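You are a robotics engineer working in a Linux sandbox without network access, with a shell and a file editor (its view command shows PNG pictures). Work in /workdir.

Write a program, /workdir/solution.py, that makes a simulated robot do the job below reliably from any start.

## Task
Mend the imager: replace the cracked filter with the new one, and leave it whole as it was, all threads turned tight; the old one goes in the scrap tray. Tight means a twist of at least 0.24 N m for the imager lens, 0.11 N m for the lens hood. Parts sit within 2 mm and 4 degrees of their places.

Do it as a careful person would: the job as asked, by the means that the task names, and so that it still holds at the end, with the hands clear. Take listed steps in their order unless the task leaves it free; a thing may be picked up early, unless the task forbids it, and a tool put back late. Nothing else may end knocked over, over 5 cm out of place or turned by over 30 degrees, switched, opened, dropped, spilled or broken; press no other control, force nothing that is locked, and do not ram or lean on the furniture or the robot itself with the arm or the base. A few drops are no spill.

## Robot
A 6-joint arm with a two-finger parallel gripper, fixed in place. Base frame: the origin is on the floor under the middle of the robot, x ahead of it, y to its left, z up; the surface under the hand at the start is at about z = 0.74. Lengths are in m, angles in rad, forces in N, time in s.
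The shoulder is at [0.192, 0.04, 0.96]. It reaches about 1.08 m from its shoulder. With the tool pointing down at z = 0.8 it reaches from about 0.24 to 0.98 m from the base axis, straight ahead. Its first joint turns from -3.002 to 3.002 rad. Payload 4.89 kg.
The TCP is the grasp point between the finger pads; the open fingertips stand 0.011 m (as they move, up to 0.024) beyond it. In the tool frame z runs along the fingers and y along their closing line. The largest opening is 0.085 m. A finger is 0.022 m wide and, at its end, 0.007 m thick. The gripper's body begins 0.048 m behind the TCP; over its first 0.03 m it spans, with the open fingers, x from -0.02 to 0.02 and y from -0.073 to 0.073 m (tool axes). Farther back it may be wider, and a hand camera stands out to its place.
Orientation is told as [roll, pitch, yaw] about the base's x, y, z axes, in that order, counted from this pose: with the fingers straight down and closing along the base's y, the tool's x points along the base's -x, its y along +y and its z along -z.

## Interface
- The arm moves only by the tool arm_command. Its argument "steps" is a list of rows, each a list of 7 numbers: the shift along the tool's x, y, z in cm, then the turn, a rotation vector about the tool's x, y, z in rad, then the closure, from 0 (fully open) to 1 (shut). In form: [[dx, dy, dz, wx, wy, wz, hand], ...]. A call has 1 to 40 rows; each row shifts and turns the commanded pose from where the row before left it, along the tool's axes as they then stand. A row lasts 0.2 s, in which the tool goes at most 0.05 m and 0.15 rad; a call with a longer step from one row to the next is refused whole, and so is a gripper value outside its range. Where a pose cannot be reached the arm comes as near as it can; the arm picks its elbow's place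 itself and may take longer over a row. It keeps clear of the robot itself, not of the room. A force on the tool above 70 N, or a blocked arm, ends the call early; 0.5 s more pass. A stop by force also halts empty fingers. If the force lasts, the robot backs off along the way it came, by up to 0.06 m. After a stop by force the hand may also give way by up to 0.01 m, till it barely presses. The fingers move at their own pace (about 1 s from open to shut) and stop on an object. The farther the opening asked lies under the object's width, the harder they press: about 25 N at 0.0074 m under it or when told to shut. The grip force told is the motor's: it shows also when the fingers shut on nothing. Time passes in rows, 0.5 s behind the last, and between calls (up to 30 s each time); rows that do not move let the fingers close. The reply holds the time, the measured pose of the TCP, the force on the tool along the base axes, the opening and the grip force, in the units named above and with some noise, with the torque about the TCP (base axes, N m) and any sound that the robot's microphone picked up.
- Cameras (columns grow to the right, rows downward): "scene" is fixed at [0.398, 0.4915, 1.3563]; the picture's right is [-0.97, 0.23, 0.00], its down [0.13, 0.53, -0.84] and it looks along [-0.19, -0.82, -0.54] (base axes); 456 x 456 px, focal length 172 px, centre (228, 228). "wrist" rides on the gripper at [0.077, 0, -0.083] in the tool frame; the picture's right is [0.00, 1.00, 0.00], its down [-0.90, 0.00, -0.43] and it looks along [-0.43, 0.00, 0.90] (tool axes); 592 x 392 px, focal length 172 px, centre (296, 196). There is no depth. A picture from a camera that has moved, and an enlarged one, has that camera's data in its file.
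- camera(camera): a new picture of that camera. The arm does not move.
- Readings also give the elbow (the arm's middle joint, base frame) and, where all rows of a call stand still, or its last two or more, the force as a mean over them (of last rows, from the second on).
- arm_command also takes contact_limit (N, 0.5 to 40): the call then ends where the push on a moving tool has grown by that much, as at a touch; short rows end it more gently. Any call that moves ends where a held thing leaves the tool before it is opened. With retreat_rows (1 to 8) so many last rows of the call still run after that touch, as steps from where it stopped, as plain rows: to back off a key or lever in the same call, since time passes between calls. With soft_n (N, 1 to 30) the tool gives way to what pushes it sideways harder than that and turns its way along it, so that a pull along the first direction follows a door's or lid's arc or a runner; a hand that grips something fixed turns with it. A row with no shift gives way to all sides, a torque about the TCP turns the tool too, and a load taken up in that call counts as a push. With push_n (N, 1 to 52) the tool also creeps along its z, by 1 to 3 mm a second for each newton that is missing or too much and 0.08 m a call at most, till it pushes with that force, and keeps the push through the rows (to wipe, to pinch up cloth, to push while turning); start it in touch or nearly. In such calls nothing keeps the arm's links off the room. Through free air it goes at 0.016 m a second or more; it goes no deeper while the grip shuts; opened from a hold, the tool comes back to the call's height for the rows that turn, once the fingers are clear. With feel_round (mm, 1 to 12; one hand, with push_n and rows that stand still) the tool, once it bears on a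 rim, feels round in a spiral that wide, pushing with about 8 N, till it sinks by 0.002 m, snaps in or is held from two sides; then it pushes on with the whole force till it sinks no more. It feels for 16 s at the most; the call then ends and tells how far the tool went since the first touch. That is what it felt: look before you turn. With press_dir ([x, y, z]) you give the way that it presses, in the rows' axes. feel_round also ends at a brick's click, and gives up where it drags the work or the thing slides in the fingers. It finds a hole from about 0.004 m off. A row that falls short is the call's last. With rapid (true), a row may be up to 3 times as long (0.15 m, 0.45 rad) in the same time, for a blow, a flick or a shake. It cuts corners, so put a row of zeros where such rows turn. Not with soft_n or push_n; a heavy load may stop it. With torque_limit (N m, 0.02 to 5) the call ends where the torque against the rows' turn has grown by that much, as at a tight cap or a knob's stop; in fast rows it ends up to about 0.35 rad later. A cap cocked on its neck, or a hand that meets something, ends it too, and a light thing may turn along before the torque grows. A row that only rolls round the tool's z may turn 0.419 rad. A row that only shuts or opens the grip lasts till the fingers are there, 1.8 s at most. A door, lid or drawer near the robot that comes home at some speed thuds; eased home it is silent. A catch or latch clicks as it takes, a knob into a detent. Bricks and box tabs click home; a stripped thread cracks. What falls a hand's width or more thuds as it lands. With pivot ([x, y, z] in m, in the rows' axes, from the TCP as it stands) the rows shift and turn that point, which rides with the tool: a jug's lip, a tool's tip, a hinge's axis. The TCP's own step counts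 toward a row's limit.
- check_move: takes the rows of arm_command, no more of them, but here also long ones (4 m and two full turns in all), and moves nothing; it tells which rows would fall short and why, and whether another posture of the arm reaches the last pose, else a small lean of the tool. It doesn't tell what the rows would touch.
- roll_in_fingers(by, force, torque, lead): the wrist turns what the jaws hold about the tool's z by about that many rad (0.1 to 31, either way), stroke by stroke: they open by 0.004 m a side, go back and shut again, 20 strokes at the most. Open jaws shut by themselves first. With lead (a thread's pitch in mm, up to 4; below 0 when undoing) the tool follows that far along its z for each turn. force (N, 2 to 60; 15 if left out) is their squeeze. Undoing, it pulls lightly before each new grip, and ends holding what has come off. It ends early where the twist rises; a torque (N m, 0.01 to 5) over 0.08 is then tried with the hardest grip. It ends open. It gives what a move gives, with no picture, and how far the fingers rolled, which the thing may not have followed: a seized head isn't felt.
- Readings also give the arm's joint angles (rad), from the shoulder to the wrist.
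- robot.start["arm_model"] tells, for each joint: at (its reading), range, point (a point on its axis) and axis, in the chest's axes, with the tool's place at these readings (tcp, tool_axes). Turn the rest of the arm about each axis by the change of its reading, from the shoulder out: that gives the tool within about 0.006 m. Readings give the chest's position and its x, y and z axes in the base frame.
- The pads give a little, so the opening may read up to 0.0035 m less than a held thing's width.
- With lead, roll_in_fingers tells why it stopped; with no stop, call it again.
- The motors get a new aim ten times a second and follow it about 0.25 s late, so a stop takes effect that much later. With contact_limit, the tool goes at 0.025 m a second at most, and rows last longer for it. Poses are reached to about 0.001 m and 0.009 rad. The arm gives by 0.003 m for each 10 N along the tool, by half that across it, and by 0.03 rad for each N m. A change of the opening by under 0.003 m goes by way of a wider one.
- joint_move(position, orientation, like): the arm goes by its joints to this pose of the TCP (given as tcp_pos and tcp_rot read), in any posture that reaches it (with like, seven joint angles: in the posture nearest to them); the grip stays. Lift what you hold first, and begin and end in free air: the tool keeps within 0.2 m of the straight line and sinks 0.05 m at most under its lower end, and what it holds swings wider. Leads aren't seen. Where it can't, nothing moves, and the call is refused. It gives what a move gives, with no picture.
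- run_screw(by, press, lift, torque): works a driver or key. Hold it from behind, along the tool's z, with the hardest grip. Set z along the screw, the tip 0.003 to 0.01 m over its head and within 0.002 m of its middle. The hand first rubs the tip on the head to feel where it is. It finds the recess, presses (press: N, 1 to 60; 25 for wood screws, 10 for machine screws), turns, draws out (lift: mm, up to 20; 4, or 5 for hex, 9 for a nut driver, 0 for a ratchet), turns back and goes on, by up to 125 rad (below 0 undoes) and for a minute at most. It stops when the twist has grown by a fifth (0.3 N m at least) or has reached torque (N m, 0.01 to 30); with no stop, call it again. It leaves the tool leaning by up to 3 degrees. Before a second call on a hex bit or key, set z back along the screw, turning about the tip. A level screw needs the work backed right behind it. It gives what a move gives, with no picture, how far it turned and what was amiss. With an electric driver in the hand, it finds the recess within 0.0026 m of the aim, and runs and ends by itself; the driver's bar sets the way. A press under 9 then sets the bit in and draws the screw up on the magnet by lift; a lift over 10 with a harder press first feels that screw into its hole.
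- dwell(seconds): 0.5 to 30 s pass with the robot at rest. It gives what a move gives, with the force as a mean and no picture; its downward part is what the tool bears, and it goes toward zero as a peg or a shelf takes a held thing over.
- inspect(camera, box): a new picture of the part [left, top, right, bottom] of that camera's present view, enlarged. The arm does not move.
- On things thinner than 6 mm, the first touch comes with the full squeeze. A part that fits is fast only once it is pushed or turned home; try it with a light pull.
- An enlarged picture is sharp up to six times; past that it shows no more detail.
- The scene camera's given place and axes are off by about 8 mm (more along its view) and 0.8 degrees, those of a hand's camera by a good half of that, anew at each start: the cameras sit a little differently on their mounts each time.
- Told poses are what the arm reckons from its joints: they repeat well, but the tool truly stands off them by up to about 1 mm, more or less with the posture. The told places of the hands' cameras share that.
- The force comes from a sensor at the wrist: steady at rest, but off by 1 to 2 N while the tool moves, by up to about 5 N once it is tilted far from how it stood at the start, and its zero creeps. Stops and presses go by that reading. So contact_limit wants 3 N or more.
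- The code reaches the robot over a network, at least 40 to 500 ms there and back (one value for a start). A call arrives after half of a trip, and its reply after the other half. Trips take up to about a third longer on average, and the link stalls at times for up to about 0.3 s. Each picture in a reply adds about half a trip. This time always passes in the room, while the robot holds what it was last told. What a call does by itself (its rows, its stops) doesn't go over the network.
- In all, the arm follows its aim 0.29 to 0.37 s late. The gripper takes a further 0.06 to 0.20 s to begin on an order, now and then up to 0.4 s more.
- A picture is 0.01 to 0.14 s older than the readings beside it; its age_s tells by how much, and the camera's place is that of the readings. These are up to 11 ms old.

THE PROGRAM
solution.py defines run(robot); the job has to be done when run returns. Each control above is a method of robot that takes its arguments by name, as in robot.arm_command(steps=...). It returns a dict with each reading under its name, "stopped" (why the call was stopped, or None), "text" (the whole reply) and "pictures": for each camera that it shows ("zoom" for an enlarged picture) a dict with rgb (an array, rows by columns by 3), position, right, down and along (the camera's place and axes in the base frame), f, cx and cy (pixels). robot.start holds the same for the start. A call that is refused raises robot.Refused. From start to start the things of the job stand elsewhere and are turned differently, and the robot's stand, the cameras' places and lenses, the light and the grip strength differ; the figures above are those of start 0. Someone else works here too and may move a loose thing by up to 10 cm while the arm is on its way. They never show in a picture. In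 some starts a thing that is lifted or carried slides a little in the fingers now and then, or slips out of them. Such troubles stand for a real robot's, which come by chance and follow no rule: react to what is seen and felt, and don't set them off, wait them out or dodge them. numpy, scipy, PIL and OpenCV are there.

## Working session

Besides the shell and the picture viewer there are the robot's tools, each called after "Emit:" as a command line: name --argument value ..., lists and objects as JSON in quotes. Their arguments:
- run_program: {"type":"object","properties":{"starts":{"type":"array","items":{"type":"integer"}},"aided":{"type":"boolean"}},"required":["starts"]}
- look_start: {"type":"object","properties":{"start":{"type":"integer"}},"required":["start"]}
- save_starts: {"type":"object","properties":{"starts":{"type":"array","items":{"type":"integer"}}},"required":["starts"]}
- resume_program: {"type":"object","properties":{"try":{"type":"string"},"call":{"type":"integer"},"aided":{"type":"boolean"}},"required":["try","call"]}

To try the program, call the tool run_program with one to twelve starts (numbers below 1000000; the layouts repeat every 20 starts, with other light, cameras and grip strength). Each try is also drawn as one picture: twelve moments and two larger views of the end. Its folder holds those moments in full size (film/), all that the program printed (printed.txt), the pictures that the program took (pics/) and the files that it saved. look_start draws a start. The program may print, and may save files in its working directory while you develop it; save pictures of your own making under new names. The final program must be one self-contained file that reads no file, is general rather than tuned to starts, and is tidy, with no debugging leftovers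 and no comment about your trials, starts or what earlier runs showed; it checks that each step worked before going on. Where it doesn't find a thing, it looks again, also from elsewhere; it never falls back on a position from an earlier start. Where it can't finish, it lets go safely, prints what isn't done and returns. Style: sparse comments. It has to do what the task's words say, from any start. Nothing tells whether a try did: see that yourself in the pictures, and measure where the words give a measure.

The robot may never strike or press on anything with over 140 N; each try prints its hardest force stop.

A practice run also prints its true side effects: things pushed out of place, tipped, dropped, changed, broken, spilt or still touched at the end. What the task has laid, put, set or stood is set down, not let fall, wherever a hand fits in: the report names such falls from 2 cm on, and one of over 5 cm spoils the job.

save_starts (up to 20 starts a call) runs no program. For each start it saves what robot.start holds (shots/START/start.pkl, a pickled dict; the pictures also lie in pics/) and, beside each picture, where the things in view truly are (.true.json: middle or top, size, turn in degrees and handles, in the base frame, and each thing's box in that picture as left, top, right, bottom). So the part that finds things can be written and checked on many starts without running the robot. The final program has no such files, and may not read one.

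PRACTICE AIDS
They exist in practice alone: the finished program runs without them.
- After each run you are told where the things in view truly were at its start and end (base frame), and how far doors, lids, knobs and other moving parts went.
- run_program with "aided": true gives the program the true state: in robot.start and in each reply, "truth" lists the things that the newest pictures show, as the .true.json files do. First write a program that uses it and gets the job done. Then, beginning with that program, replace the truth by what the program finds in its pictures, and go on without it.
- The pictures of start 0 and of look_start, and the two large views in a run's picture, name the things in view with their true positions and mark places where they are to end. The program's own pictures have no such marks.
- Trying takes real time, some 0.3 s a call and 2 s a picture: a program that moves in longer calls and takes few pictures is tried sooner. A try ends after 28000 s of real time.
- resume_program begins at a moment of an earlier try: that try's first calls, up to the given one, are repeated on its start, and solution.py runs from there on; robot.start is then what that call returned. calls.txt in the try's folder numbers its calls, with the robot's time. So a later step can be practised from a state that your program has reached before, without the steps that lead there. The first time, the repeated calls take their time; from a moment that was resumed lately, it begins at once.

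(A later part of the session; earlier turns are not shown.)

View /workdir/v/a.png

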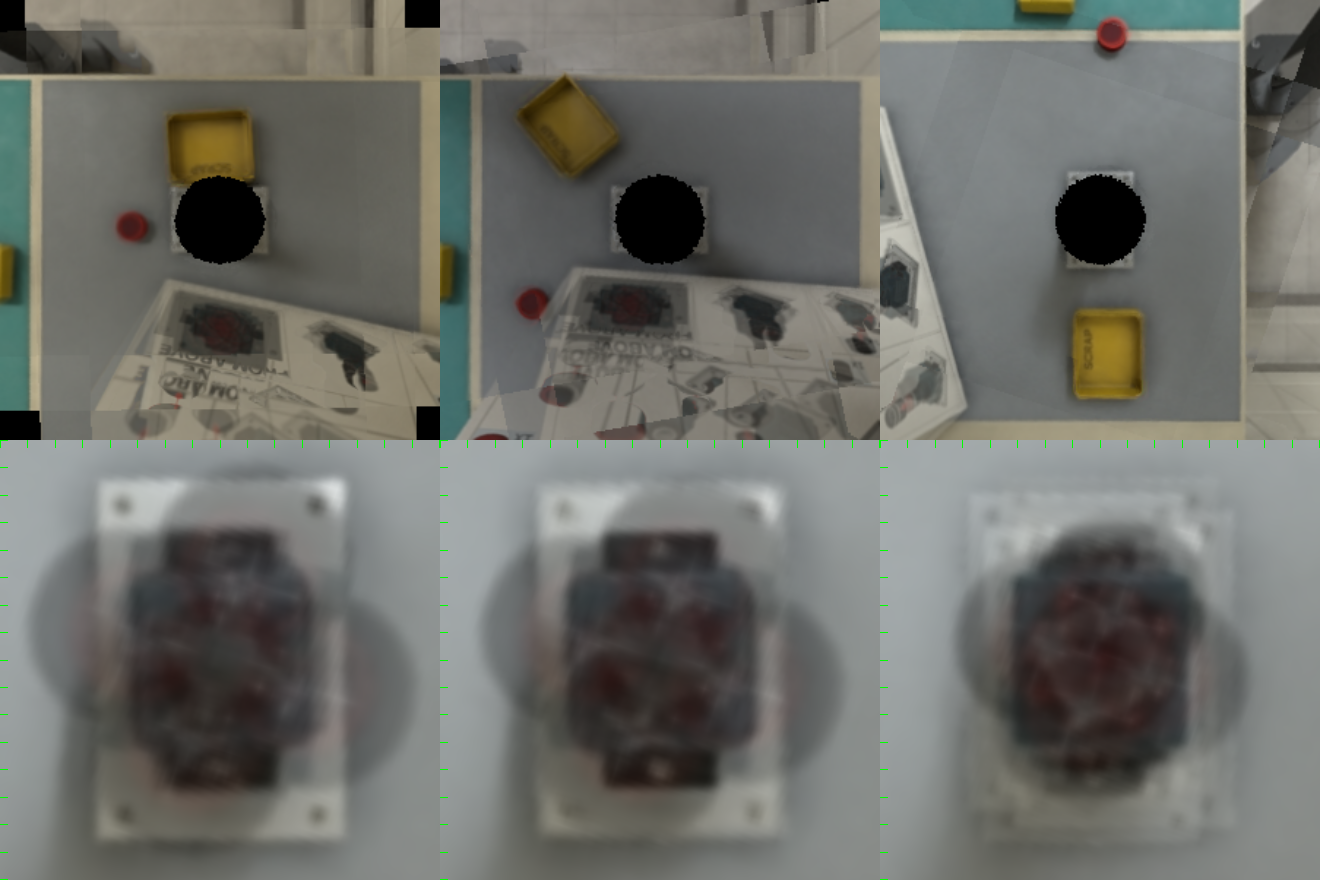

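```bash
cd /workdir && wc -l main.py dev.py && sed -n 1,470p main.py
```

```text
  933 main.py
   61 dev.py
  994 total
"""Replaces the imager's cracked filter: hood off, old filter to the scrap tray, new filter on, hood tight."""
import warnings
from collections import namedtuple
from contextlib import suppress
from functools import partial
from itertools import product

import cv2
import numpy as np
from scipy import ndimage
from scipy.optimize import least_squares
from scipy.spatial import cKDTree
from scipy.spatial.transform import Rotation

X, Y, UP = np.eye(3)
TABLE = 0.74        # first guess; a touch on the hood gives the true height
HOOD_TOP = 0.142    # over the table, screwed home
FILTER_TOP = 0.128
TRAY = (0.11, 0.09, 0.026)
TRAY_FLOOR = 0.004
FINGERTIP = 0.0225  # beyond the TCP, half shut
LOOKOUT = 0.34      # a height of the TCP over the table that clears all that stands on it
THREAD_LEAD = 0.75  # mm
TIGHT = 0.3         # N m, through the hood into the lens below it

# A round edge of a part: how far under its top, how the shade steps outward (0: either way), on which side it shows.
Edge = namedtuple("Edge", "radius depth sign side")
Part = namedtuple("Part", "radius height seat grip_depth red edges")
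HOOD = Part(0.025, 0.036, HOOD_TOP, 0.026, False, (
    Edge(0.02477, 0, 1, "far"), Edge(0.02246, 0, 1, "far"), Edge(0.02246, 0, 0, "near"), Edge(0.0248, 0.036, 1, "near")))
HOOD_RIM = HOOD._replace(edges=HOOD.edges[:3])
FILTER = Part(0.02, 0.014, FILTER_TOP, 0.0115, True, (
    Edge(0.0198, 0, -1, "far"), Edge(0.01517, 0, 1, "all"), Edge(0.0197, 0.014, -1, "near")))
PARTS = {"hood": HOOD, "old filter": FILTER, "new filter": FILTER}
Pose = namedtuple("Pose", "top axis share")
Load = namedtuple("Load", "name part pose")


class Trouble(Exception):
    """A step has not worked."""


def lattice(*spans):
    """The points of a grid; each span is (direction, from, to, step)."""
    points = np.zeros(3)
    for direction, low, high, step in spans:
        points = points[..., None, :] + np.arange(low, high + step / 2, step)[:, None] * direction
    return points


def square(centre, half, step):
    return centre + lattice((X, -half, half, step), (Y, -half, half, step))


def spokes(axis, count):
    side = np.cross(axis, X if abs(axis[0]) < 0.9 else Y)
    side /= np.linalg.norm(side)
    turn = np.arange(count) * 2 * np.pi / count
    return np.outer(np.cos(turn), side) + np.outer(np.sin(turn), np.cross(axis, side))


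def apart(a, b):
    return np.linalg.norm((a - b)[..., :2], axis=-1)


def peaks(points, score, spacing, least, most):
    points, score, found = points.reshape(-1, 3), np.nan_to_num(score, nan=-np.inf).ravel(), []
    while len(found) < most and score.max() > least:
        found.append(points[score.argmax()])
        score[apart(points, found[-1]) < spacing] = -np.inf
    return found


def tool_axes(yaw, pitch=0.0, roll=0.0):
    return Rotation.from_euler("xyz", [roll, pitch, yaw]).as_matrix() * [-1, 1, -1]


class View:
    """A picture and its camera; mount is the camera's shift and turn off its told pose."""

    def __init__(self, picture, mount=np.zeros(6), on_hand=True):
        self.rgb = np.asarray(picture["rgb"], np.float32)
        self.f, self.middle = picture["f"], np.array([picture["cx"], picture["cy"]]) - 0.5
        u, _, vt = np.linalg.svd(np.array([picture[k] for k in ("right", "down", "along")], float).T)
        self.told = np.array(picture["position"], float), u @ vt
        self.adjust(mount)
        rows, columns = np.indices(self.rgb.shape[:2])
        x, y = (columns - self.middle[0]) / self.f, (rows - self.middle[1]) / self.f
        self.blind = (on_hand & (y > 0.12) & (abs(x) < 0.5 + 1.2 * y)).astype(np.uint8)

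    def adjust(self, mount):
        pos, axes = self.told
        self.pos = pos + axes @ mount[:3]
        self.axes = axes @ Rotation.from_rotvec(mount[3:]).as_matrix()

    def project(self, points):
        d = (points - self.pos) @ self.axes
        return self.middle + self.f * d[..., :2] / np.maximum(d[..., 2:], 1e-6)

    def rays(self, pixels):
        d = (pixels - self.middle) / self.f
        return np.concatenate([d, np.ones_like(d[..., :1])], -1) @ self.axes.T

    def on_plane(self, pixels, point, normal):
        d = self.rays(pixels)
        return self.pos + d * ((point - self.pos) @ normal / (d @ normal))[..., None]

    def sample(self, image, points):
        pixels = self.project(points).reshape(-1, 2)
        values = ndimage.map_coordinates(image, pixels.T[::-1], np.float32, order=1, cval=np.nan)
        return values.reshape(points.shape[:-1])

    def read(self, image, points):
        """Like sample, but with nan where the hand or something tall is in the way."""
        return self.sample(np.where(self.blind, np.nan, image), points)

    def hide(self, points, radius):
        depth = (points - self.pos) @ self.axes[:, 2]
        for pixel, d in zip(self.project(points[depth > 0.03]), depth[depth > 0.03]):
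            cv2.circle(self.blind, (int(pixel[0]), int(pixel[1])), int(self.f * radius / d), 1, -1)

    def shade(self, part, blur):
        image = self.rgb[..., 0] - self.rgb[..., 1] if part.red else self.rgb.mean(2)
        return cv2.GaussianBlur(image, (0, 0), blur)


def rim_spokes(view, top, axis, edge, count):
    out = spokes(axis, count)
    facing = out @ (view.pos - top)
    return {"far": out[facing < 0.02], "near": out[facing > 0.035], "all": out}[edge.side]


def rim_scores(view, part, tops, axis):
    pixel = np.linalg.norm(tops.mean(0) - view.pos) / view.f
    image, gap = view.shade(part, max(0.8, 0.0004 / pixel)), max(0.0011, 1.2 * pixel)
    steps = []
    for edge in part.edges:
        out, middles = rim_spokes(view, tops.mean(0), axis, edge, 36), tops[:, None] - edge.depth * axis
        inner, outer = (view.sample(image, middles + out * (edge.radius + k)) for k in (-gap, gap))
        step = np.tanh((outer - inner) / (30.0 if part.red else 3.0 + 0.3 * np.minimum(inner, outer)))
        steps.append(edge.sign * step if edge.sign else abs(step))
    return np.nan_to_num(np.hstack(steps)).mean(1)


def rim_edges(view, part, top, axis, reach=0.001):
    """Rows of (column, row, radius, depth): where the part's edges show near this pose."""
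    image, offsets, rows = view.shade(part, 0.9), np.linspace(-reach, reach, 41), []
    for edge in part.edges:
        out, middle = rim_spokes(view, top, axis, edge, 120), top - edge.depth * axis
        profile = view.sample(image, middle + out[:, None] * (edge.radius + offsets)[:, None])
        slope = np.nan_to_num(ndimage.gaussian_filter1d(profile, 1.5, axis=1, order=1))
        slope = (edge.sign * slope).clip(0) if edge.sign else abs(slope)
        k = slope.argmax(1)
        good = (k > 1) & (k < 39) & (slope.sum(1) > (12 if part.red else 4))
        weight = (slope - 0.6 * slope.max(1, keepdims=True)).clip(0) * (abs(np.arange(41) - k[:, None]) <= 6)
        found = edge.radius + weight[good] @ offsets / weight[good].sum(1)
        pixels = view.project(middle + out[good] * found[:, None])
        rows.append(np.hstack([pixels, np.tile(edge[:2], (len(pixels), 1))]))
    return np.concatenate(rows)


def rim_misfit(view, edges, top, axis):
    """In mm."""
    middles = top - edges[:, 3:] * axis
    return 1000 * (np.linalg.norm(view.on_plane(edges[:, :2], middles, axis) - middles, axis=1) - edges[:, 2])


def rim_fit(view, part, top, axis, shifts, turns):
    """Refines a pose along these shifts and about these turns; share tells how much of the rim fits."""
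    shifts, turns = np.reshape(shifts, (-1, 3)), np.reshape(turns, (-1, 3))

    def pose(x):
        turn = Rotation.from_rotvec(x[len(shifts):] @ turns / 20)
        return top + x[:len(shifts)] @ shifts / 1000, turn.apply(axis)

    x = np.zeros(len(shifts) + len(turns))
    for reach in (0.0015, 0.0012, 0.001):
        edges = rim_edges(view, part, *pose(x), reach)
        if len(edges) < 30:
            return Pose(top, axis, 0.0)
        x = least_squares(lambda y: rim_misfit(view, edges, *pose(y)), x, loss="cauchy", f_scale=0.25).x
    wanted = sum(len(rim_spokes(view, *pose(x), edge, 120)) for edge in part.edges)
    return Pose(*pose(x), (abs(rim_misfit(view, edges, *pose(x))) < 0.4).sum() / wanted)


def find_rim(view, part, tops, axes, shifts, turns=()):
    """The best fit of the part's top face among these places and axes."""
    tops = tops.reshape(-1, 3)
    scores, fits = np.array([rim_scores(view, part, tops, axis) for axis in axes]), []
    for _ in range(5):
        a, k = np.unravel_index(scores.argmax(), scores.shape)
        fits.append(rim_fit(view, part, tops[k], axes[a], shifts, turns))
        scores[a, np.linalg.norm(tops - tops[k], axis=1) < 0.004] = -1
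        if fits[-1].share > 0.9:
            break
    return max(fits, key=lambda fit: fit.share)


def find_upright(view, part, guess, reach, depth, step=0.001):
    sight = (guess - view.pos) / abs(guess[2] - view.pos[2])
    tops = square(guess, reach, step)[..., None, :] + lattice((sight, -depth, depth, 3 * step))
    return find_rim(view, part, tops, [UP], np.eye(3) if depth else [X, Y])


def calibrate(views, tops, height):
    """The hand camera's mount and the hood's top, from views all round of that top at a known height."""
    def misfit(x):
        for view in views:
            view.adjust(x[:6] / 1000)
        rims = [rim_misfit(v, e, np.append(x[6:] / 1000, height), UP) for v, e in zip(views, edges)]
        return np.concatenate(rims + [x[:6] / 20])

    edges = [rim_edges(view, HOOD_RIM, top, UP) for view, top in zip(views, tops)]
    x = least_squares(misfit, np.append(np.zeros(6), 1000 * np.mean(tops, 0)[:2])).x
    x = least_squares(misfit, x, loss="cauchy", f_scale=0.25).x
    edges = [rim_edges(view, HOOD_RIM, np.append(x[6:] / 1000, height), UP) for view in views]
    x = least_squares(misfit, x, loss="cauchy", f_scale=0.25).x
    if np.median(abs(misfit(x))) > 0.25:
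        raise Trouble("the views of the hood disagree")
    return x[:6] / 1000, np.append(x[6:] / 1000, height)


def cracked(view, pose):
    """Whether fine light lines cross the filter's glass."""
    a, b = spokes(pose.axis, 4)[:2]
    grid = lattice((a, -0.016, 0.016, 0.00025), (b, -0.016, 0.016, 0.00025))
    glass = np.nan_to_num(view.sample(cv2.GaussianBlur(view.rgb[..., 1], (0, 0), 0.8), pose.top + grid))
    lines = cv2.morphologyEx(glass, cv2.MORPH_TOPHAT, np.ones((9, 9)))
    return np.percentile(lines[np.linalg.norm(grid, axis=-1) < 0.009], 95) > 15


def imager_votes(view, spots):
    """How much each spot on the table looks like the foot of a dark column with red glass in its top."""
    bright = view.rgb.max(2)
    light = np.log(cv2.GaussianBlur(bright, (0, 0), 0.8) + 10)
    red = cv2.GaussianBlur((view.rgb[..., 0] - view.rgb[..., 1:].max(2)) / (bright + 20), (0, 0), 1.0)
    side = np.cross(spots - view.pos, UP)
    side /= np.linalg.norm(side, axis=1, keepdims=True) + 1e-9
    marks = []
    for height, inside, outside in ((0.13, 0.016, 0.04), (0.09, 0.01, 0.045), (0.045, 0.018, 0.055)):
        left, a, b, c, right = (view.read(light, spots + height * UP + k * side)
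                                for k in (-outside, -inside, 0, inside, outside))
        marks.append(np.clip((np.minimum(left, right) - (a + b + c) / 3) / 0.6, -0.5, 1))
    mark = (np.mean(marks, 0) + np.min(marks, 0)) / 2
    return mark + np.clip(view.read(red, spots + FILTER_TOP * UP) / 0.4, 0, 0.5) * (mark > 0.2)


def stereo(a, b):
    """The points in space that two views from side by side both show."""
    greys = [view.rgb.mean(2).astype(np.uint8) for view in (a, b)]
    corners = cv2.goodFeaturesToTrack(greys[0], 4000, 0.004, 3, mask=1 - a.blind)
    if corners is None:
        return np.zeros((0, 3))
    here = corners.reshape(-1, 2)
    guess = b.project(a.pos + 0.35 * a.rays(here)).astype(np.float32)
    options = dict(winSize=(9, 9), maxLevel=2, flags=cv2.OPTFLOW_USE_INITIAL_FLOW)
    there, went, error = cv2.calcOpticalFlowPyrLK(*greys, here, guess.copy(), **options)
    back, came, _ = cv2.calcOpticalFlowPyrLK(*greys[::-1], there, there + here - guess, **options)
    normal = np.cross(a.rays(here), b.rays(there))
    depth = (np.cross(b.pos - a.pos, b.rays(there)) * normal).sum(1) / ((normal ** 2).sum(1) + 1e-12)
    points = a.pos + a.rays(here) * depth[:, None]
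    good = ((went & came) > 0).ravel() & (error.ravel() < 10) & (np.linalg.norm(back - here, axis=1) < 0.4)
    return points[good & (np.linalg.norm(b.project(points) - there, axis=1) < 0.7) & (depth > 0.08) & (depth < 0.6)]


def fill_board(points, table):
    """Points all over the leaning board on which most of these lie, if there is one."""
    best, random = np.zeros(0, int), np.random.default_rng(0)
    for _ in range(300 if len(points) >= 30 else 0):
        a, b, c = points[random.choice(len(points), 3, replace=False)]
        normal = np.cross(b - a, c - a)
        normal /= np.linalg.norm(normal) + 1e-12
        near = np.flatnonzero(abs((points - a) @ normal) < 0.006)
        if abs(normal[2]) < 0.9 and len(near) > len(best):
            best = near
    if len(best) < 30:
        return np.zeros((0, 3))
    middle = points[best].mean(0)
    normal = np.linalg.svd(points[best] - middle, full_matrices=False)[2][2]
    level = np.cross(normal, UP) / np.linalg.norm(normal[:2])
    rise = np.cross(normal, level) / np.cross(normal, level)[2]
    width = np.sort((points[best] - middle) @ level)
    width = max(np.split(width, np.flatnonzero(np.diff(width) > 0.12) + 1), key=len)
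    board = lattice((level, width[0] - 0.025, width[-1] + 0.025, 0.01), (rise, 0, 0.27, 0.01))
    return middle - rise * (middle[2] - table) + board.reshape(-1, 3)


def plan_view(views, grid):
    """The colour at each point of the grid, as most of the views see it."""
    colours = [np.stack([view.read(image, grid) for image in cv2.split(cv2.GaussianBlur(view.rgb, (0, 0), 0.7))], -1)
               for view in views]
    with warnings.catch_warnings():
        warnings.simplefilter("ignore")
        return np.nanmedian(colours, 0)


def find_tray(views, centre, table):
    """The middle of the yellow tray's floor and points along its rim, or None."""
    grid = square(np.append(centre[:2], table + 0.02), 0.4, 0.002)
    red, green, blue = np.moveaxis(plan_view(views, grid), -1, 0)
    yellow = ndimage.binary_opening((green > 1.6 * blue + 5) & (red > 0.95 * green) & (green > 0.55 * red))
    labels, count = ndimage.label(ndimage.binary_fill_holes(yellow))
    for k in range(1, count + 1):
        box = cv2.minAreaRect(1000 * grid[labels == k][:, :2].astype(np.float32))
        size = np.sort(box[1])[::-1] / 1000
        if abs(size - TRAY[:2]).max() < 0.016 and (labels == k).sum() * 0.002 ** 2 > 0.75 * size.prod():
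            corners = np.insert(cv2.boxPoints(box) / 1000, 2, table + TRAY[2], axis=1)
            rim = np.linspace(corners, np.roll(corners, 1, 0), 12).reshape(-1, 3)
            return np.append(corners.mean(0)[:2], table + TRAY_FLOOR), rim
    return None


def hand_points(opening):
    """Points all through the gripper and its camera, in the tool's axes."""
    half, step = opening / 2, 0.012
    boxes = (((-0.011, 0.011), (half, half + 0.008), (-0.02, FINGERTIP)),
             ((-0.02, 0.02), (half - 0.01, half + 0.03), (-0.078, -0.025)),
             ((-0.06, 0.045), (0, 0.045), (-0.11, -0.075)),
             ((-0.045, 0.045), (0, 0.045), (-0.22, -0.2)),
             ((0.05, 0.1), (0, 0.02), (-0.11, -0.07)))
    sides = [np.stack(np.meshgrid(*[np.linspace(a, b, int((b - a) / step) + 2) for a, b in box]), -1).reshape(-1, 3)
             for box in boxes]
    return np.concatenate(sides + [side * [1, -1, 1] for side in sides])


class Arm:
    def __init__(self, robot):
        self.robot, self.now, self.closure = robot, robot.start, 0.0
        model = robot.start["arm_model"]
        points, axes = np.array(model["point"]), np.array(model["axis"])
        wrist = points[6] + axes[6] * ((points[5] - points[6]) @ axes[6])
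        upper, fore, self.link = np.linalg.norm(np.cross(np.diff([*points[[1, 3, 4]], wrist], axis=0), axes[1]), axis=1)
        self.shoulder, self.span = points[0] + robot.start["chest position"], upper + fore
        self.offset, self.hand = (wrist - points[0]) @ axes[1], np.linalg.norm(model["tcp"] - wrist)

    @property
    def pos(self):
        return np.array(self.now["tcp_pos"], float)

    @property
    def angles(self):
        """Yaw, pitch and roll; the yaw is counted on through the wrist's whole range."""
        roll, pitch, yaw = self.now["tcp_rot"]
        joints = self.now["joint angles"]
        return np.array([yaw + 2 * np.pi * round((joints[0] - joints[-1] - yaw) / (2 * np.pi)), pitch, roll])

    @property
    def axes(self):
        return tool_axes(*self.angles)

    @property
    def width(self):
        return self.now["gripper_width"]

    def heading(self, pos):
        """The first joint's angle with the wrist over pos; at this yaw the last joint is midway in its range."""
        x, y, _ = pos - self.shoulder
        return np.arctan2(y, x) - np.arcsin(min(1.0, self.offset / np.hypot(x, y)))

    def reaches(self, pos, yaw, pitch):
        along = tool_axes(yaw, pitch)[:, 2]
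        wrist = pos - self.hand * along
        side = tool_axes(self.heading(wrist))[:, 1]
        link = np.cross(along, side)
        link *= self.link / np.linalg.norm(link)
        return np.linalg.norm(wrist - self.offset * side - link - self.shoulder) < self.span - 0.012

    def within(self, pos, yaw, pitch=0.0):
        """The pose, drawn toward the base as far as is needed to reach it."""
        while not self.reaches(pos, yaw, pitch) and apart(pos, 0) > 0.4:
            pos = pos * [0.995, 0.995, 1]
        return pos, yaw, pitch

    def command(self, rows, **options):
        self.now = self.robot.arm_command(steps=[[*map(float, row), self.closure] for row in rows], **options)
        return bool(self.now["stopped"])

    def open_to(self, width):
        self.closure = float(np.clip(1 - width / 0.085, 0, 1))
        self.command([np.zeros(6)])

    def move(self, pos, yaw=None, pitch=None, step=0.035, **options):
        """Goes straight to the pose; tells whether something stopped it."""
        start, shift = self.angles, pos - self.pos
        turn = np.array([start[0] if yaw is None else yaw, start[1] if pitch is None else pitch, 0]) - start
        count = int(max(np.linalg.norm(shift) / step, np.linalg.norm(turn) / 0.13)) + 1
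        axes = [tool_axes(*(start + turn * k / count)) for k in range(count + 1)]
        rows = [np.append(100 * shift @ a / count, Rotation.from_matrix(a.T @ b).as_rotvec())
                for a, b in zip(axes, axes[1:])]
        return any(self.command(rows[k:k + 40], **options) for k in range(0, count, 40))

    def go(self, pos, yaw=None, pitch=None, **options):
        if self.move(pos, yaw, pitch, **options):
            raise Trouble(self.now["stopped"])
        if np.linalg.norm(self.pos - pos) > 0.006 or (yaw is not None and abs(self.angles[0] - yaw) > 0.05):
            raise Trouble("the arm fell short of its aim")

    def feel(self, pos, yaw=None, pitch=None, force=4):
        return self.move(pos, yaw, pitch, step=0.002, contact_limit=force)

    def rise(self, height):
        if height > self.pos[2] + 0.005:
            self.go(*self.within(np.append(self.pos[:2], height), self.angles[0]))

    def swing(self, bearing, radius):
        """Goes round the base at the present height."""
        here = self.pos
        start = np.arctan2(here[1], here[0])
        count = int(abs(bearing - start) / 0.6) + 1
        for a, r in np.linspace((start, apart(here, 0)), (bearing, radius), count + 1)[1:]:
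            pos = np.array([r * np.cos(a), r * np.sin(a), here[2]])
            self.go(pos, self.angles[0] + self.heading(pos) - self.heading(self.pos), 0)


class Job:
    def __init__(self, robot):
        self.robot, self.arm = robot, Arm(robot)
        self.mount, self.table = np.zeros(6), TABLE
        self.imager = None  # the foot of its axis
        self.mat = None  # the colour of the table round it
        self.load = None  # what the hand holds, and its pose in the tool's axes
        self.fixed = np.zeros((0, 3))
        self.things = {}  # name: (where it was last seen, points on its top)
        self.views = []  # of the whole table, for choosing a free place
        self.tried = []  # the places chosen so far
        self.solid = None
        self.lens = View(robot.start["pictures"]["wrist"]), self.arm.pos, self.arm.axes

    def picture(self, camera="wrist"):
        picture = self.robot.camera(camera=camera)["pictures"][camera]
        return View(picture, self.mount) if camera == "wrist" else View(picture, on_hand=False)

    def close_up(self, point, half=0.04):
        """An enlarged picture of what lies within about half of the point."""
        lens, pos, axes = self.lens
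        point = pos + axes @ ((point - self.arm.pos) @ self.arm.axes)
        size = np.array(lens.rgb.shape[1::-1])
        rows = np.clip(2 * lens.f * half / np.linalg.norm(point - lens.pos), size[1] / 6, size[1])
        box = np.round(size * rows / size[1])
        corner = np.clip(np.round(lens.project(point) - box / 2), 0, size - box)
        reply = self.robot.inspect(camera="wrist", box=[int(k) for k in (*corner, *(corner + box))])
        return View(reply["pictures"]["zoom"], self.mount)

    # Keeping clear of things

    def note(self, name, place=None, tops=None):
        """Records where a loose thing stands, or that it stands there no more."""
        self.things.pop(name, None)
        if place is not None:
            self.things[name] = place, place + PARTS[name].radius * spokes(UP, 16) if tops is None else tops
        self.solid = None

    def last_seen(self, name):
        return self.things[name][0] if name in self.things else None

    def clearance(self, poses, opening, ignore=None):
        if self.solid is None or self.solid[0] != ignore:
            tops = np.concatenate([self.fixed] + [t[1] for name, t in self.things.items() if name != ignore])
            points = (tops[:, None] - np.arange(0, 0.3, 0.005)[:, None] * UP).reshape(-1, 3)
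            self.solid = ignore, cKDTree(points[points[:, 2] > self.table])
        hand = hand_points(opening)
        if self.load:
            ring = self.load.pose.top + self.load.part.radius * spokes(self.load.pose.axis, 16)
            hand = np.concatenate([hand, ring, ring - self.load.part.height * self.load.pose.axis])
        points = np.concatenate([pos + hand @ tool_axes(yaw, pitch).T for pos, yaw, pitch in poses])
        return min(0.04, self.solid[1].query(points, distance_upper_bound=0.04)[0].min())

    def best_angles(self, place, pose_at, opening, ignore=None, leans=(0, 0.13, 0.26, 0.39)):
        """The yaw and the least lean at which pose_at is within reach and leaves the hand room."""
        arm, options = self.arm, []
```

```bash
cd /workdir && sed -n 470,940p main.py; cat dev.py
```

```text
        arm, options = self.arm, []
        for size in leans:
            for yaw, lean in product(arm.heading(place) + np.linspace(-2.7, 2.7, 37), {size, -size}):
                pos, _, pitch = pose_at(yaw, lean)
                if arm.reaches(pos + 0.05 * UP, yaw, pitch):
                    room = self.clearance([(pos, yaw, pitch)], opening, ignore)
                    options.append((room - 0.001 * abs(yaw - arm.angles[0]), room, yaw, lean))
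            if options and max(options)[1] > 0.004:
                break
        if not options:
            raise Trouble("the place is out of reach")
        return max(options)[2:]

    def travel(self, pos, yaw, pitch=0.0, **descent):
        """Goes up, across and down to the pose, no higher than the way needs."""
        arm = self.arm
        ends = (arm.pos, arm.angles[0]), (pos, yaw)
        count = int(max(apart(arm.pos, pos) / 0.015, abs(yaw - arm.angles[0]) / 0.15)) + 2
        height = max(arm.pos[2], pos[2])
        while True:
            up, over = (arm.within(np.append(p[:2], height), turn) for p, turn in ends)
            way = zip(*(np.linspace(a, b, count) for a, b in zip(up, over)))
            if height > self.table + LOOKOUT or self.clearance(way, arm.width) > 0.02:
                break
            height += 0.015
        if np.linalg.norm(up[0] - arm.pos) > 0.005:
            arm.go(*up)
        if np.linalg.norm(over[0] - pos) > 0.005:
            arm.go(*over)
            arm.go(pos, yaw, pitch, **descent)
        else:
            arm.go(pos, yaw, pitch)

    # Finding things

    def find_imager(self):
        """Looks along the bench, draws near the likeliest places and gives the hood's top."""
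        arm = self.arm
        spots = square(self.table * UP, 1.0, 0.008).reshape(-1, 3)
        spots = spots[(abs(apart(spots, 0) - 0.62) < 0.33) & (spots[:, 0] > -0.3)]
        votes, weights = np.full(len(spots), 0.7), np.ones(len(spots))
        first = np.arctan2(arm.pos[1], arm.pos[0])
        stands = sorted(np.linspace(-1.5, 1.5, 7), key=lambda bearing: abs(bearing - first))
        arm.open_to(0.085)
        arm.rise(self.table + LOOKOUT + 0.04)
        views = [self.picture("scene")]
        for _ in range(24):
            middle = arm.heading(arm.pos)
            for yaw in sorted(middle + np.array([-1.05, 0, 1.05]), reverse=bool(arm.angles[0] > middle)):
                arm.go(arm.pos, yaw, 0)
                views.append(self.picture())
            for view in views:
                vote = imager_votes(view, spots)
                weight = np.isfinite(vote) * np.clip(0.7 / np.linalg.norm(spots - view.pos, axis=1), 0, 2) ** 2
                votes, weights = votes + weight * np.nan_to_num(vote), weights + weight
            views, score = [], votes / weights - 0.2 * apart(spots, arm.pos)
            spot = spots[score.argmax()]
            if score.max() < 0.8 and stands:
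                arm.swing(stands.pop(0), 0.58)
                continue
            stand = spot * min(1, 0.72 / apart(spot, 0))
            near = apart(stand, arm.pos) < 0.08
            arm.swing(np.arctan2(spot[1], spot[0]), max(0.4, apart(stand, 0)))
            if near or apart(spot, 0) < 0.4:
                guess = spot + HOOD_TOP * UP
                hood = find_upright(self.close_up(guess), HOOD_RIM, guess, 0.025, 0.036, 0.0015)
                if hood.share > 0.6:
                    return hood.top
                votes[apart(spots, spot) < 0.04] = -1e3
        raise Trouble("the imager is not to be seen")

    def survey(self, place, pairs=False):
        """Pictures all round from high over the place; with pairs, each has a partner beside it."""
        arm, views, partners = self.arm, [], []
        above, middle = np.append(place[:2], self.table + LOOKOUT), arm.heading(place)
        arm.rise(above[2])
        for yaw in sorted(middle + np.array([-2.35, -0.8, 0.8, 2.35]), reverse=bool(arm.angles[0] > middle)):
            arm.go(*arm.within(above, yaw))
            views.append(self.picture())
            if pairs:
                arm.go(*arm.within(arm.pos + 0.036 * arm.axes[:, 1], yaw))
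                partners.append(self.picture())
        return views, partners

    def touch_hood(self, top, margin):
        """The height of the hood's rim, felt with the fingertips."""
        self.arm.go(top + (FINGERTIP + margin) * UP, pitch=0)
        self.arm.open_to(0.04)
        touched = self.arm.feel(top + (FINGERTIP - margin) * UP, force=3)
        height = self.arm.pos[2] - FINGERTIP
        self.arm.go(self.arm.pos + 0.015 * UP)
        if not touched:
            raise Trouble("the fingers did not meet the hood")
        return height

    def measure_imager(self, top):
        """Finds the imager's axis and height, and how the hand's camera really sits."""
        arm, views, tops = self.arm, [], []
        middle = arm.heading(top)
        sense = 1 if arm.angles[0] > middle else -1
        rounds = (((2.35, 0, 0), (0.8, 0.03, 0.03), (-0.8, 0, 0), (-2.35, 0.02, -0.03)),
                  ((-2.35, 0, 0), (-0.8, 0, 0), (0.8, 0, 0)))
        for stands, height, reach, depth in zip(rounds, (0.075, 0.03), (0.018, 0.004), (0.024, 0.006)):
            for turn, ahead, aside in stands:
                yaw = middle + sense * turn
                arm.go(*arm.within(top + tool_axes(yaw) @ [-ahead, aside, -height], yaw))
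                view = self.close_up(top, 0.055)
                hood = find_upright(view, HOOD_RIM, top, reach, depth)
                if hood.share > 0.5:
                    views.append(view)
                    tops.append(hood.top)
            if len(views) < 3:
                raise Trouble("the hood's rim does not show")
            self.mount, top = calibrate(views, tops, np.mean(tops, 0)[2] if height > 0.05 else top[2])
            tops = [top] * len(views)
        self.mount, top = calibrate(views, tops, self.touch_hood(top, 0.022))
        self.imager = top - HOOD_TOP * UP
        self.table = self.imager[2]

    def unmask(self, views):
        """Blanks what is fixed and tall in these views, so that only the table's things are left."""
        for view in views:
            view.hide(self.fixed, 0.012)
        return views

    def spots(self, part, views):
        """Where on the table the views show something of the part's colour and size, likeliest first."""
        grid = square(self.imager + 0.7 * part.height * UP, 0.45, 0.003)
        colour = plan_view(views, grid)
        if part.red:
            mask = colour[..., 0] > 1.35 * colour[..., 1:].max(-1) + 10
            mask &= colour[..., 1] < 1.5 * colour[..., 2] + 10
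        else:
            mask = (colour.max(-1) < 0.6 * self.mat.max()) & (colour[..., 0] < 1.5 * colour[..., 1])
            mask &= colour[..., 1] < 1.5 * colour[..., 2] + 5
        labels, count = ndimage.label(ndimage.binary_closing(mask, iterations=2))
        areas = np.bincount(labels.ravel()) * 0.003 ** 2 / (np.pi * part.radius ** 2)
        mask = ((areas > 0.15) & (areas < 3))[labels] & (labels > 0) & (apart(grid, 0) > 0.3)
        score = ndimage.gaussian_filter(mask.astype(float), 0.6 * part.radius / 0.003)
        return [np.append(spot[:2], self.table + part.height) for spot in peaks(grid, score, 0.04, 0.25, 4)]

    def look_down(self, place):
        """A picture from over the place, past the hand and its load."""
        def pose_at(yaw, _):
            return np.append(place[:2], self.table + 0.19) - 0.09 * tool_axes(yaw)[:, 0], yaw, 0.0

        place = place * min(1, 0.95 / apart(place, 0))
        self.travel(*pose_at(*self.best_angles(place, pose_at, self.arm.width, leans=[0])))
        return self.unmask([self.picture()])

    def looks(self, place):
        """Ever wider looks for something that was last seen at the place."""
        if place is not None:
            yield self.look_down(place)
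        inward = -self.imager * [1, 1, 0] / np.linalg.norm(self.imager[:2])
        for shift in (0 * inward, 0.15 * inward, *(k * np.cross(inward, UP) + 0.08 * inward for k in (-0.15, 0.15))):
            yield self.unmask(self.survey(self.imager + shift)[0])

    def grip_pose(self, part, top, yaw, pitch):
        rise = 0.011 * abs(np.sin(pitch)) * UP
        return top + rise - (FINGERTIP - part.grip_depth) * tool_axes(yaw, pitch)[:, 2], yaw, pitch

    def examine(self, name, top):
        """Stands over the part, ready to take it; gives its pose, or None if it is not there."""
        part = PARTS[name]
        opening = 2 * part.radius + 0.02
        self.arm.open_to(opening)
        for _ in range(3):
            angles = self.best_angles(top, partial(self.grip_pose, part, top), opening, name)
            self.travel(*self.grip_pose(part, top + 0.05 * UP, *angles), contact_limit=8)
            view = self.close_up(top, 0.05)
            pose = find_upright(view, part, top, 0.02, 0.006)
            if pose.share < 0.6 or (part.red and cracked(view, pose) != (name == "old filter")):
                return None
            if apart(pose.top, top) < 0.005:
                return pose
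            top = pose.top
        return None

    def candidates(self, name):
        """Places to try for a part: where it was, round there, anywhere on the table, on the imager."""
        part, last = PARTS[name], self.last_seen(name)
        if last is not None:
            yield last
        self.note(name)
        for count, views in enumerate(self.looks(last)):
            taken = [place for other, (place, _) in self.things.items() if other in PARTS]
            for spot in self.spots(part, views):
                if all(apart(spot, place) > 0.025 for place in taken):
                    yield spot
            if count == 0:
                yield self.imager + part.seat * UP

    def locate(self, name):
        for place in self.candidates(name):
            pose = self.examine(name, place)
            if pose:
                self.note(name, pose.top)
                return pose
        raise Trouble(f"the {name} is not to be seen")

    def locate_tray(self):
        for views in self.looks(self.last_seen("tray")):
            tray = find_tray(views, self.imager, self.table)
            if tray:
                self.note("tray", *tray)
                return tray
        raise Trouble("the scrap tray is not to be seen")

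    def free_spot(self):
        """A place on the bare mat with room all round, if possible one not tried before."""
        views, self.views = self.views or self.unmask(self.survey(self.imager)[0]), []
        grid = square(self.imager, 0.3, 0.004)
        colour = np.log(plan_view(views, grid) + 5) - np.log(self.mat + 5)
        light = np.nan_to_num(colour.mean(-1), nan=-1)
        bare = (np.ptp(colour, axis=-1) < 0.1) & (abs(light) < 0.35)
        bare &= ndimage.morphological_gradient(light, 3) < 0.1
        labels, _ = ndimage.label(bare)
        counts = np.bincount(labels[bare & (apart(grid, self.imager) < 0.13)], minlength=1)
        room = 0.004 * ndimage.distance_transform_edt(np.pad(bare & (labels == counts.argmax()), 1))[1:-1, 1:-1]
        score = np.minimum(room, 0.09) - 0.1 * apart(grid, self.imager) - 0.2 * (apart(grid, 0) - 0.8).clip(0)
        score -= sum(0.02 * (apart(grid, spot) < 0.05) for spot in self.tried)
        spots = peaks(grid, np.where(room > 0.04, score, -1), 0.04, -0.5, 1)
        if not spots:
            raise Trouble("there is no free place on the mat")
        self.tried += spots
        return spots[0]

    # Handling

    def check_grip(self):
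        name, part, _ = self.load
        if abs(self.arm.width - 2 * part.radius + 0.001) > 0.004:
            self.load = None
            self.note(name, np.append(self.arm.pos[:2], self.table + part.height))
            raise Trouble(f"the {name} is not in the fingers")

    def see_load(self, least=0.45):
        """Measures how the load lies between the fingers; tells whether it showed well enough."""
        self.check_grip()
        arm, part = self.arm, self.load.part
        x, y, z = arm.axes.T
        usual = arm.pos + (FINGERTIP - part.grip_depth) * z
        tops = usual + lattice((x, -0.016, 0.016, 0.001), (z, -0.024, part.grip_depth - 0.002, 0.001))
        axes = [np.sin(tilt) * x - np.cos(tilt) * z for tilt in np.linspace(-0.48, 0.48, 13)]
        top, axis, share = find_rim(self.close_up(usual, 0.046), part, tops, axes, [x, y, z], [y])
        if share > least:
            self.hold(self.load.name, Pose(top, axis, share))
        return share > least

    def hold(self, name, pose):
        top, axis = np.array([pose.top - self.arm.pos, pose.axis]) @ self.arm.axes
        self.load = Load(name, PARTS[name], Pose(top, axis, pose.share))

    def roll(self, by, **options):
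        """Turns the hood on its thread until something ends that; tells what."""
        for _ in range(3):
            self.arm.now = self.robot.roll_in_fingers(by=by, force=30, lead=float(np.sign(by) * THREAD_LEAD), **options)
            if self.arm.now["stopped"]:
                return self.arm.now["stopped"]
        raise Trouble("the hood turns without end")

    def take(self, name, pose):
        arm, part = self.arm, PARTS[name]
        if arm.move(*self.grip_pose(part, pose.top, *arm.angles[:2]), step=0.005, contact_limit=5):
            raise Trouble(f"the fingers met something on their way down to the {name}")
        self.hold(name, pose)
        if part is HOOD and apart(pose.top, self.imager) < 0.004:
            self.load, load = None, self.load
            if "come off" not in self.roll(-24):
                raise Trouble("the hood does not come off")
            self.load = load
        arm.open_to(2 * part.radius - 0.012)
        self.note(name)
        self.check_grip()
        self.lift(0.03)

    def lift(self, height):
        self.arm.go(self.arm.pos + height * UP, step=0.005, contact_limit=12)

    def carry_pose(self, base, yaw, lean):
        """The tool's pose that holds the load level but for the lean, with its foot over base."""
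        _, part, held = self.load
        pitch = np.arctan2(held.axis[0], -held.axis[2]) + lean
        foot = tool_axes(yaw, pitch) @ (held.top - part.height * held.axis)
        return base + part.radius * abs(np.sin(lean)) * UP - foot, yaw, pitch

    def load_top(self):
        return self.arm.pos + self.arm.axes @ self.load.pose.top

    def overhang(self):
        """How far the fingertips reach past the foot of the load."""
        _, part, held = self.load
        corners = np.array([[-0.011, 0, FINGERTIP], [0.011, 0, FINGERTIP]])
        return max(0.0, ((held.top - corners) @ held.axis).max() - part.height)

    def lower(self, base, approach, **options):
        """Lowers the load until it or the fingers bear on something; gives how far over base they then are."""
        arm, (name, part, _) = self.arm, self.load
        angles = self.best_angles(base, partial(self.carry_pose, base + approach * UP), 2 * part.radius + 0.012, **options)
        self.travel(*self.carry_pose(base + (approach + 0.03) * UP, *angles))
        for gap in (0.012, 0.004):
            if not self.see_load():
                raise Trouble(f"the {name} does not show between the fingers")
            near = base + (approach + gap + self.overhang()) * UP
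            if arm.move(*self.carry_pose(near, *angles), step=0.004, contact_limit=4):
                break
        else:
            if not arm.feel(*self.carry_pose(base - 0.007 * UP, *angles)):
                raise Trouble(f"the {name} met nothing to stand on")
        self.see_load(0.8)
        return arm.pos[2] - self.carry_pose(base, *angles)[0][2] - self.overhang()

    def let_go(self):
        name, part, _ = self.load
        self.note(name, self.load_top())
        self.load = None
        self.arm.open_to(2 * part.radius + 0.012)

    def put_down(self, floor):
        if self.lower(floor, 0.003) > 0.006:
            raise Trouble(f"something is in the way of the {self.load.name}")
        self.let_go()
        self.arm.go(self.arm.pos + 0.04 * UP)

    def park(self):
        self.put_down(self.free_spot())

    def fit(self, rise, approach, tolerance):
        """Slides the load over the lens until it is within tolerance of its seat plus rise, and lets go."""
        name, part, _ = self.load
        top = self.imager + (part.seat + rise) * UP
        if self.lower(top - part.height * UP, approach, leans=[0]) > tolerance:
            self.arm.command([np.zeros(6)] * 3, push_n=10, feel_round=4)
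            self.see_load(0.8)
        if self.load_top()[2] > top[2] + tolerance + 0.003:
            self.lift(0.03)
            self.park()
            raise Trouble(f"the {name} did not go on, and is to be gripped anew")
        self.let_go()

    def tighten(self):
        """Screws the hood home, then twists it step by step, which tightens the lens as well."""
        arm = self.arm
        grip = self.imager + (HOOD_TOP + FINGERTIP - HOOD.grip_depth) * UP
        arm.open_to(0.064)
        arm.go(grip + 0.002 * UP, pitch=0, contact_limit=8)
        self.roll(24, torque=0.15)
        arm.open_to(0.064)
        arm.go(grip, arm.heading(grip) + 1.0, 0)
        arm.command([np.zeros(6)] * 3)
        rest = arm.now["wrist_torque"][2]
        arm.open_to(2 * HOOD.radius - 0.012)
        for _ in range(150):
            arm.command([[0, 0, 0, 0, 0, 0.009], np.zeros(6), np.zeros(6)])
            if arm.now["wrist_torque"][2] - rest > TIGHT:
                return arm.open_to(0.064)
        raise Trouble("the hood does not get tight")

    # The steps of the job

    def map_the_bench(self):
        top = self.find_imager()
        views, partners = self.survey(top, pairs=True)
        self.measure_imager(top)
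        for view in views + partners:
            view.adjust(self.mount)
        cloud = np.concatenate([stereo(a, b) for a, b in zip(views, partners)])
        cloud = cloud[(cloud[:, 2] > self.table + 0.03) & (apart(cloud, self.imager) > 0.06)]
        cloud = cloud[cKDTree(cloud).query_ball_point(cloud, 0.02, return_length=True) >= 5]
        imager = [self.imager + height * UP + radius * spokes(UP, 24) for radius, height in
                  ((0.008, 0.12), (0.02, 0.12), (0.03, 0.07), (0.042, 0.06), (0.05, 0.025))]
        self.fixed = np.concatenate([cloud, fill_board(cloud, self.table), *imager])
        self.note("old filter", self.imager + FILTER_TOP * UP)
        self.note("hood", self.imager + HOOD_TOP * UP)
        self.views = self.unmask(views)
        self.mat = np.nanmedian(plan_view(self.views, self.imager + 0.12 * spokes(UP, 100)), 0)
        tray = find_tray(self.views, self.imager, self.table)
        if tray:
            self.note("tray", *tray)
        for spot in self.spots(FILTER, self.views)[:1]:
            self.note("new filter", spot)

    def take_the_hood_off(self):
        spot = self.free_spot()
        if not self.load:
            pose = self.locate("hood")
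            if apart(pose.top, self.imager) > 0.1:
                return
            self.take("hood", pose)
        self.put_down(spot)

    def scrap_the_old_filter(self):
        floor, _ = self.locate_tray()
        if not self.load:
            self.take("old filter", self.locate("old filter"))
        self.put_down(floor)
        top = self.last_seen("old filter")
        pose = find_upright(self.close_up(top, 0.05), FILTER, top, 0.015, 0.009)
        middle, rim = self.locate_tray()
        if pose.share < 0.6 or apart(rim, pose.top).min() < FILTER.radius or apart(middle, pose.top) > 0.035:
            raise Trouble("the old filter does not lie in the tray")

    def seat_the_new_filter(self):
        top = self.imager + FILTER_TOP * UP
        if not self.load:
            self.take("new filter", self.locate("new filter"))
        self.fit(0, 0.008, 0.0015)
        self.arm.go(top + 0.04 * UP, pitch=0)
        pose = find_rim(self.close_up(top), FILTER, square(top, 0.004, 0.001), [UP], np.eye(3), [X, Y])
        if pose.share < 0.6 or np.linalg.norm(pose.top - top) > 0.002 or pose.axis[2] < np.cos(0.05):
            raise Trouble("the new filter is not seated")

    def screw_the_hood_on(self):
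        top = self.imager + HOOD_TOP * UP
        if not self.load:
            self.take("hood", self.locate("hood"))
        self.fit(0.0023, 0.021, 0.002)
        self.tighten()
        if self.touch_hood(top, 0.008) > top[2] + 0.0012:
            raise Trouble("the hood stands too high")

    def attempt(self, step, tries):
        """Tells whether the step worked."""
        for _ in range(tries):
            try:
                step()
                return True
            except (Trouble, self.robot.Refused) as trouble:
                print(f"Trouble while trying to {wording(step)}: {trouble}")
                self.recover()
        return False

    def recover(self):
        """Backs off upward, with the load if it is still held."""
        arm = self.arm
        arm.command([np.zeros(6)] * 3)
        if self.load:
            with suppress(Trouble):
                self.check_grip()
                return self.lift(0.03)
        if self.load and arm.now["contact_force"][2] < -6:
            self.let_go()
        if not self.load:
            arm.open_to(min(0.085, max(0.06, arm.width + 0.012)))
            arm.move(arm.pos + 0.04 * UP, step=0.01, contact_limit=12)


def wording(step):
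    return step.__name__.replace("_", " ")


def run(robot):
    job = Job(robot)
    steps = [job.map_the_bench, job.take_the_hood_off, job.scrap_the_old_filter, job.seat_the_new_filter,
             job.screw_the_hood_on]
    while steps and job.attempt(steps[0], 5):
        steps.pop(0)
    if steps:
        print("Not done:", "; ".join(map(wording, steps)))
    if job.load:
        job.attempt(job.park, 3)
    with suppress(Trouble):
        job.arm.rise(job.table + LOOKOUT)


# ---- development wrapper ----
import pickle as _pickle, builtins as _b, re as _re, time as _time
np.set_printoptions(precision=4, suppress=True, linewidth=200)
_run, _LOG, _LINES = run, [], []
def _log(*a):
    _LINES.append(_re.sub(r'(\d\.\d{4})\d+', r'\1', _re.sub(r'array\(|np.float\d\d\(| +(?= )', '', ' '.join(map(str, a)))))
def print(*a):
    _log('!!', *a); _b.print(*[str(x)[:110] for x in a])
def _trace(cls, name, show):
    f = getattr(cls, name)
    def g(s, *a, **k):
        r = f(s, *a, **k); _log(name, *show(s, r, *a)); return r
    g.__name__ = name
    setattr(cls, name, g)
_trace(Job, 'see_load', lambda s, r, *a: (s.load.name, r, s.load.pose.top, s.load.pose.axis[0], s.arm.width))
_trace(Job, 'lower', lambda s, r, *a: (r, s.arm.angles))
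_trace(Job, 'best_angles', lambda s, r, *a: (a[0], np.array(r)))
_trace(Job, 'free_spot', lambda s, r, *a: (r,))
_trace(Job, 'spots', lambda s, r, *a: (np.array(r).round(3).tolist(),))
_trace(Job, 'touch_hood', lambda s, r, *a: (r, r - a[0][2]))
_trace(Job, 'locate_tray', lambda s, r, *a: (r[0],))
_trace(Job, 'map_the_bench', lambda s, r, *a: (s.imager, s.mount * 1000, {k: v[0] for k, v in s.things.items()}))
_trace(Arm, 'swing', lambda s, r, *a: (s.pos,))
_find_rim, _cracked = find_rim, cracked
def find_rim(view, part, *a):
    r = _find_rim(view, part, *a); _log('rim', 'F' if part.red else 'H', r.top, r.axis, round(r.share, 2)); return r
def cracked(*a):
    r = _cracked(*a); _log('cracked', r); return r
class _Spy:
    def __init__(s, robot):
        s.r, s.start, s.Refused, s.n, s.last, s.T = robot, robot.start, robot.Refused, 0, robot.start, {}
    def __getattr__(s, name):
        def call(**kw):
            r = getattr(s.r, name)(**kw); s.n += 1
            if 'tcp_pos' in r: s.last = r
            if r.get('stopped'): _log(f"  [{s.n}] t={r.get('t')} {name} stopped: {r['stopped'][:70]} F={r.get('contact_force')} p={r.get('tcp_pos')} w={r.get('gripper_width')}")
            for l in r.get('text', '').split('\n'):
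                if l.startswith(('sound', 'heard', 'fingers rolled')) or 'thud' in l or 'crack' in l.split(':')[0] or 'short' in l: _log(f'  [{s.n}]', l[:150])
            if name == 'arm_command' and len(kw['steps']) == 3 and kw['steps'][0][5] and not any(kw['steps'][0][:5]) and not any(kw['steps'][1][:6]):
                if _LINES[-1].startswith('twist'): _LINES[-1] += f" {r['wrist_torque'][2]}"
                else: _log('twist', r['wrist_torque'][2])
            for k, p in (r.get('pictures') or {}).items():
                _LOG.append(dict(p, n=s.n, kind=k, tcp=s.last['tcp_pos'], rot=s.last['tcp_rot'], w=s.last['gripper_width'], truth=r.get('truth')))
                out = ''
                for t in r.get('truth') or []:
                    if t['name'] in ('lens hood', 'cracked filter', 'new filter', 'scrap tray', 'imager lens'):
                        v = (t['centre'], t['tilt'])
                        if s.T.get(t['name']) != v: out += f" {t['name']} {t['centre']} tilt {t['tilt']};"
                        s.T[t['name']] = v
                _log(f"  [{s.n}] {k} t={s.last['t']}{out}")
            return r
        return call
def run(robot):
    spy = _Spy(robot)
    try:
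        _run(spy)
    finally:
        _pickle.dump(_LOG, open('log.pkl', 'wb'))
        open('log.txt', 'w').write('\n'.join(_LINES) + '\n')
```

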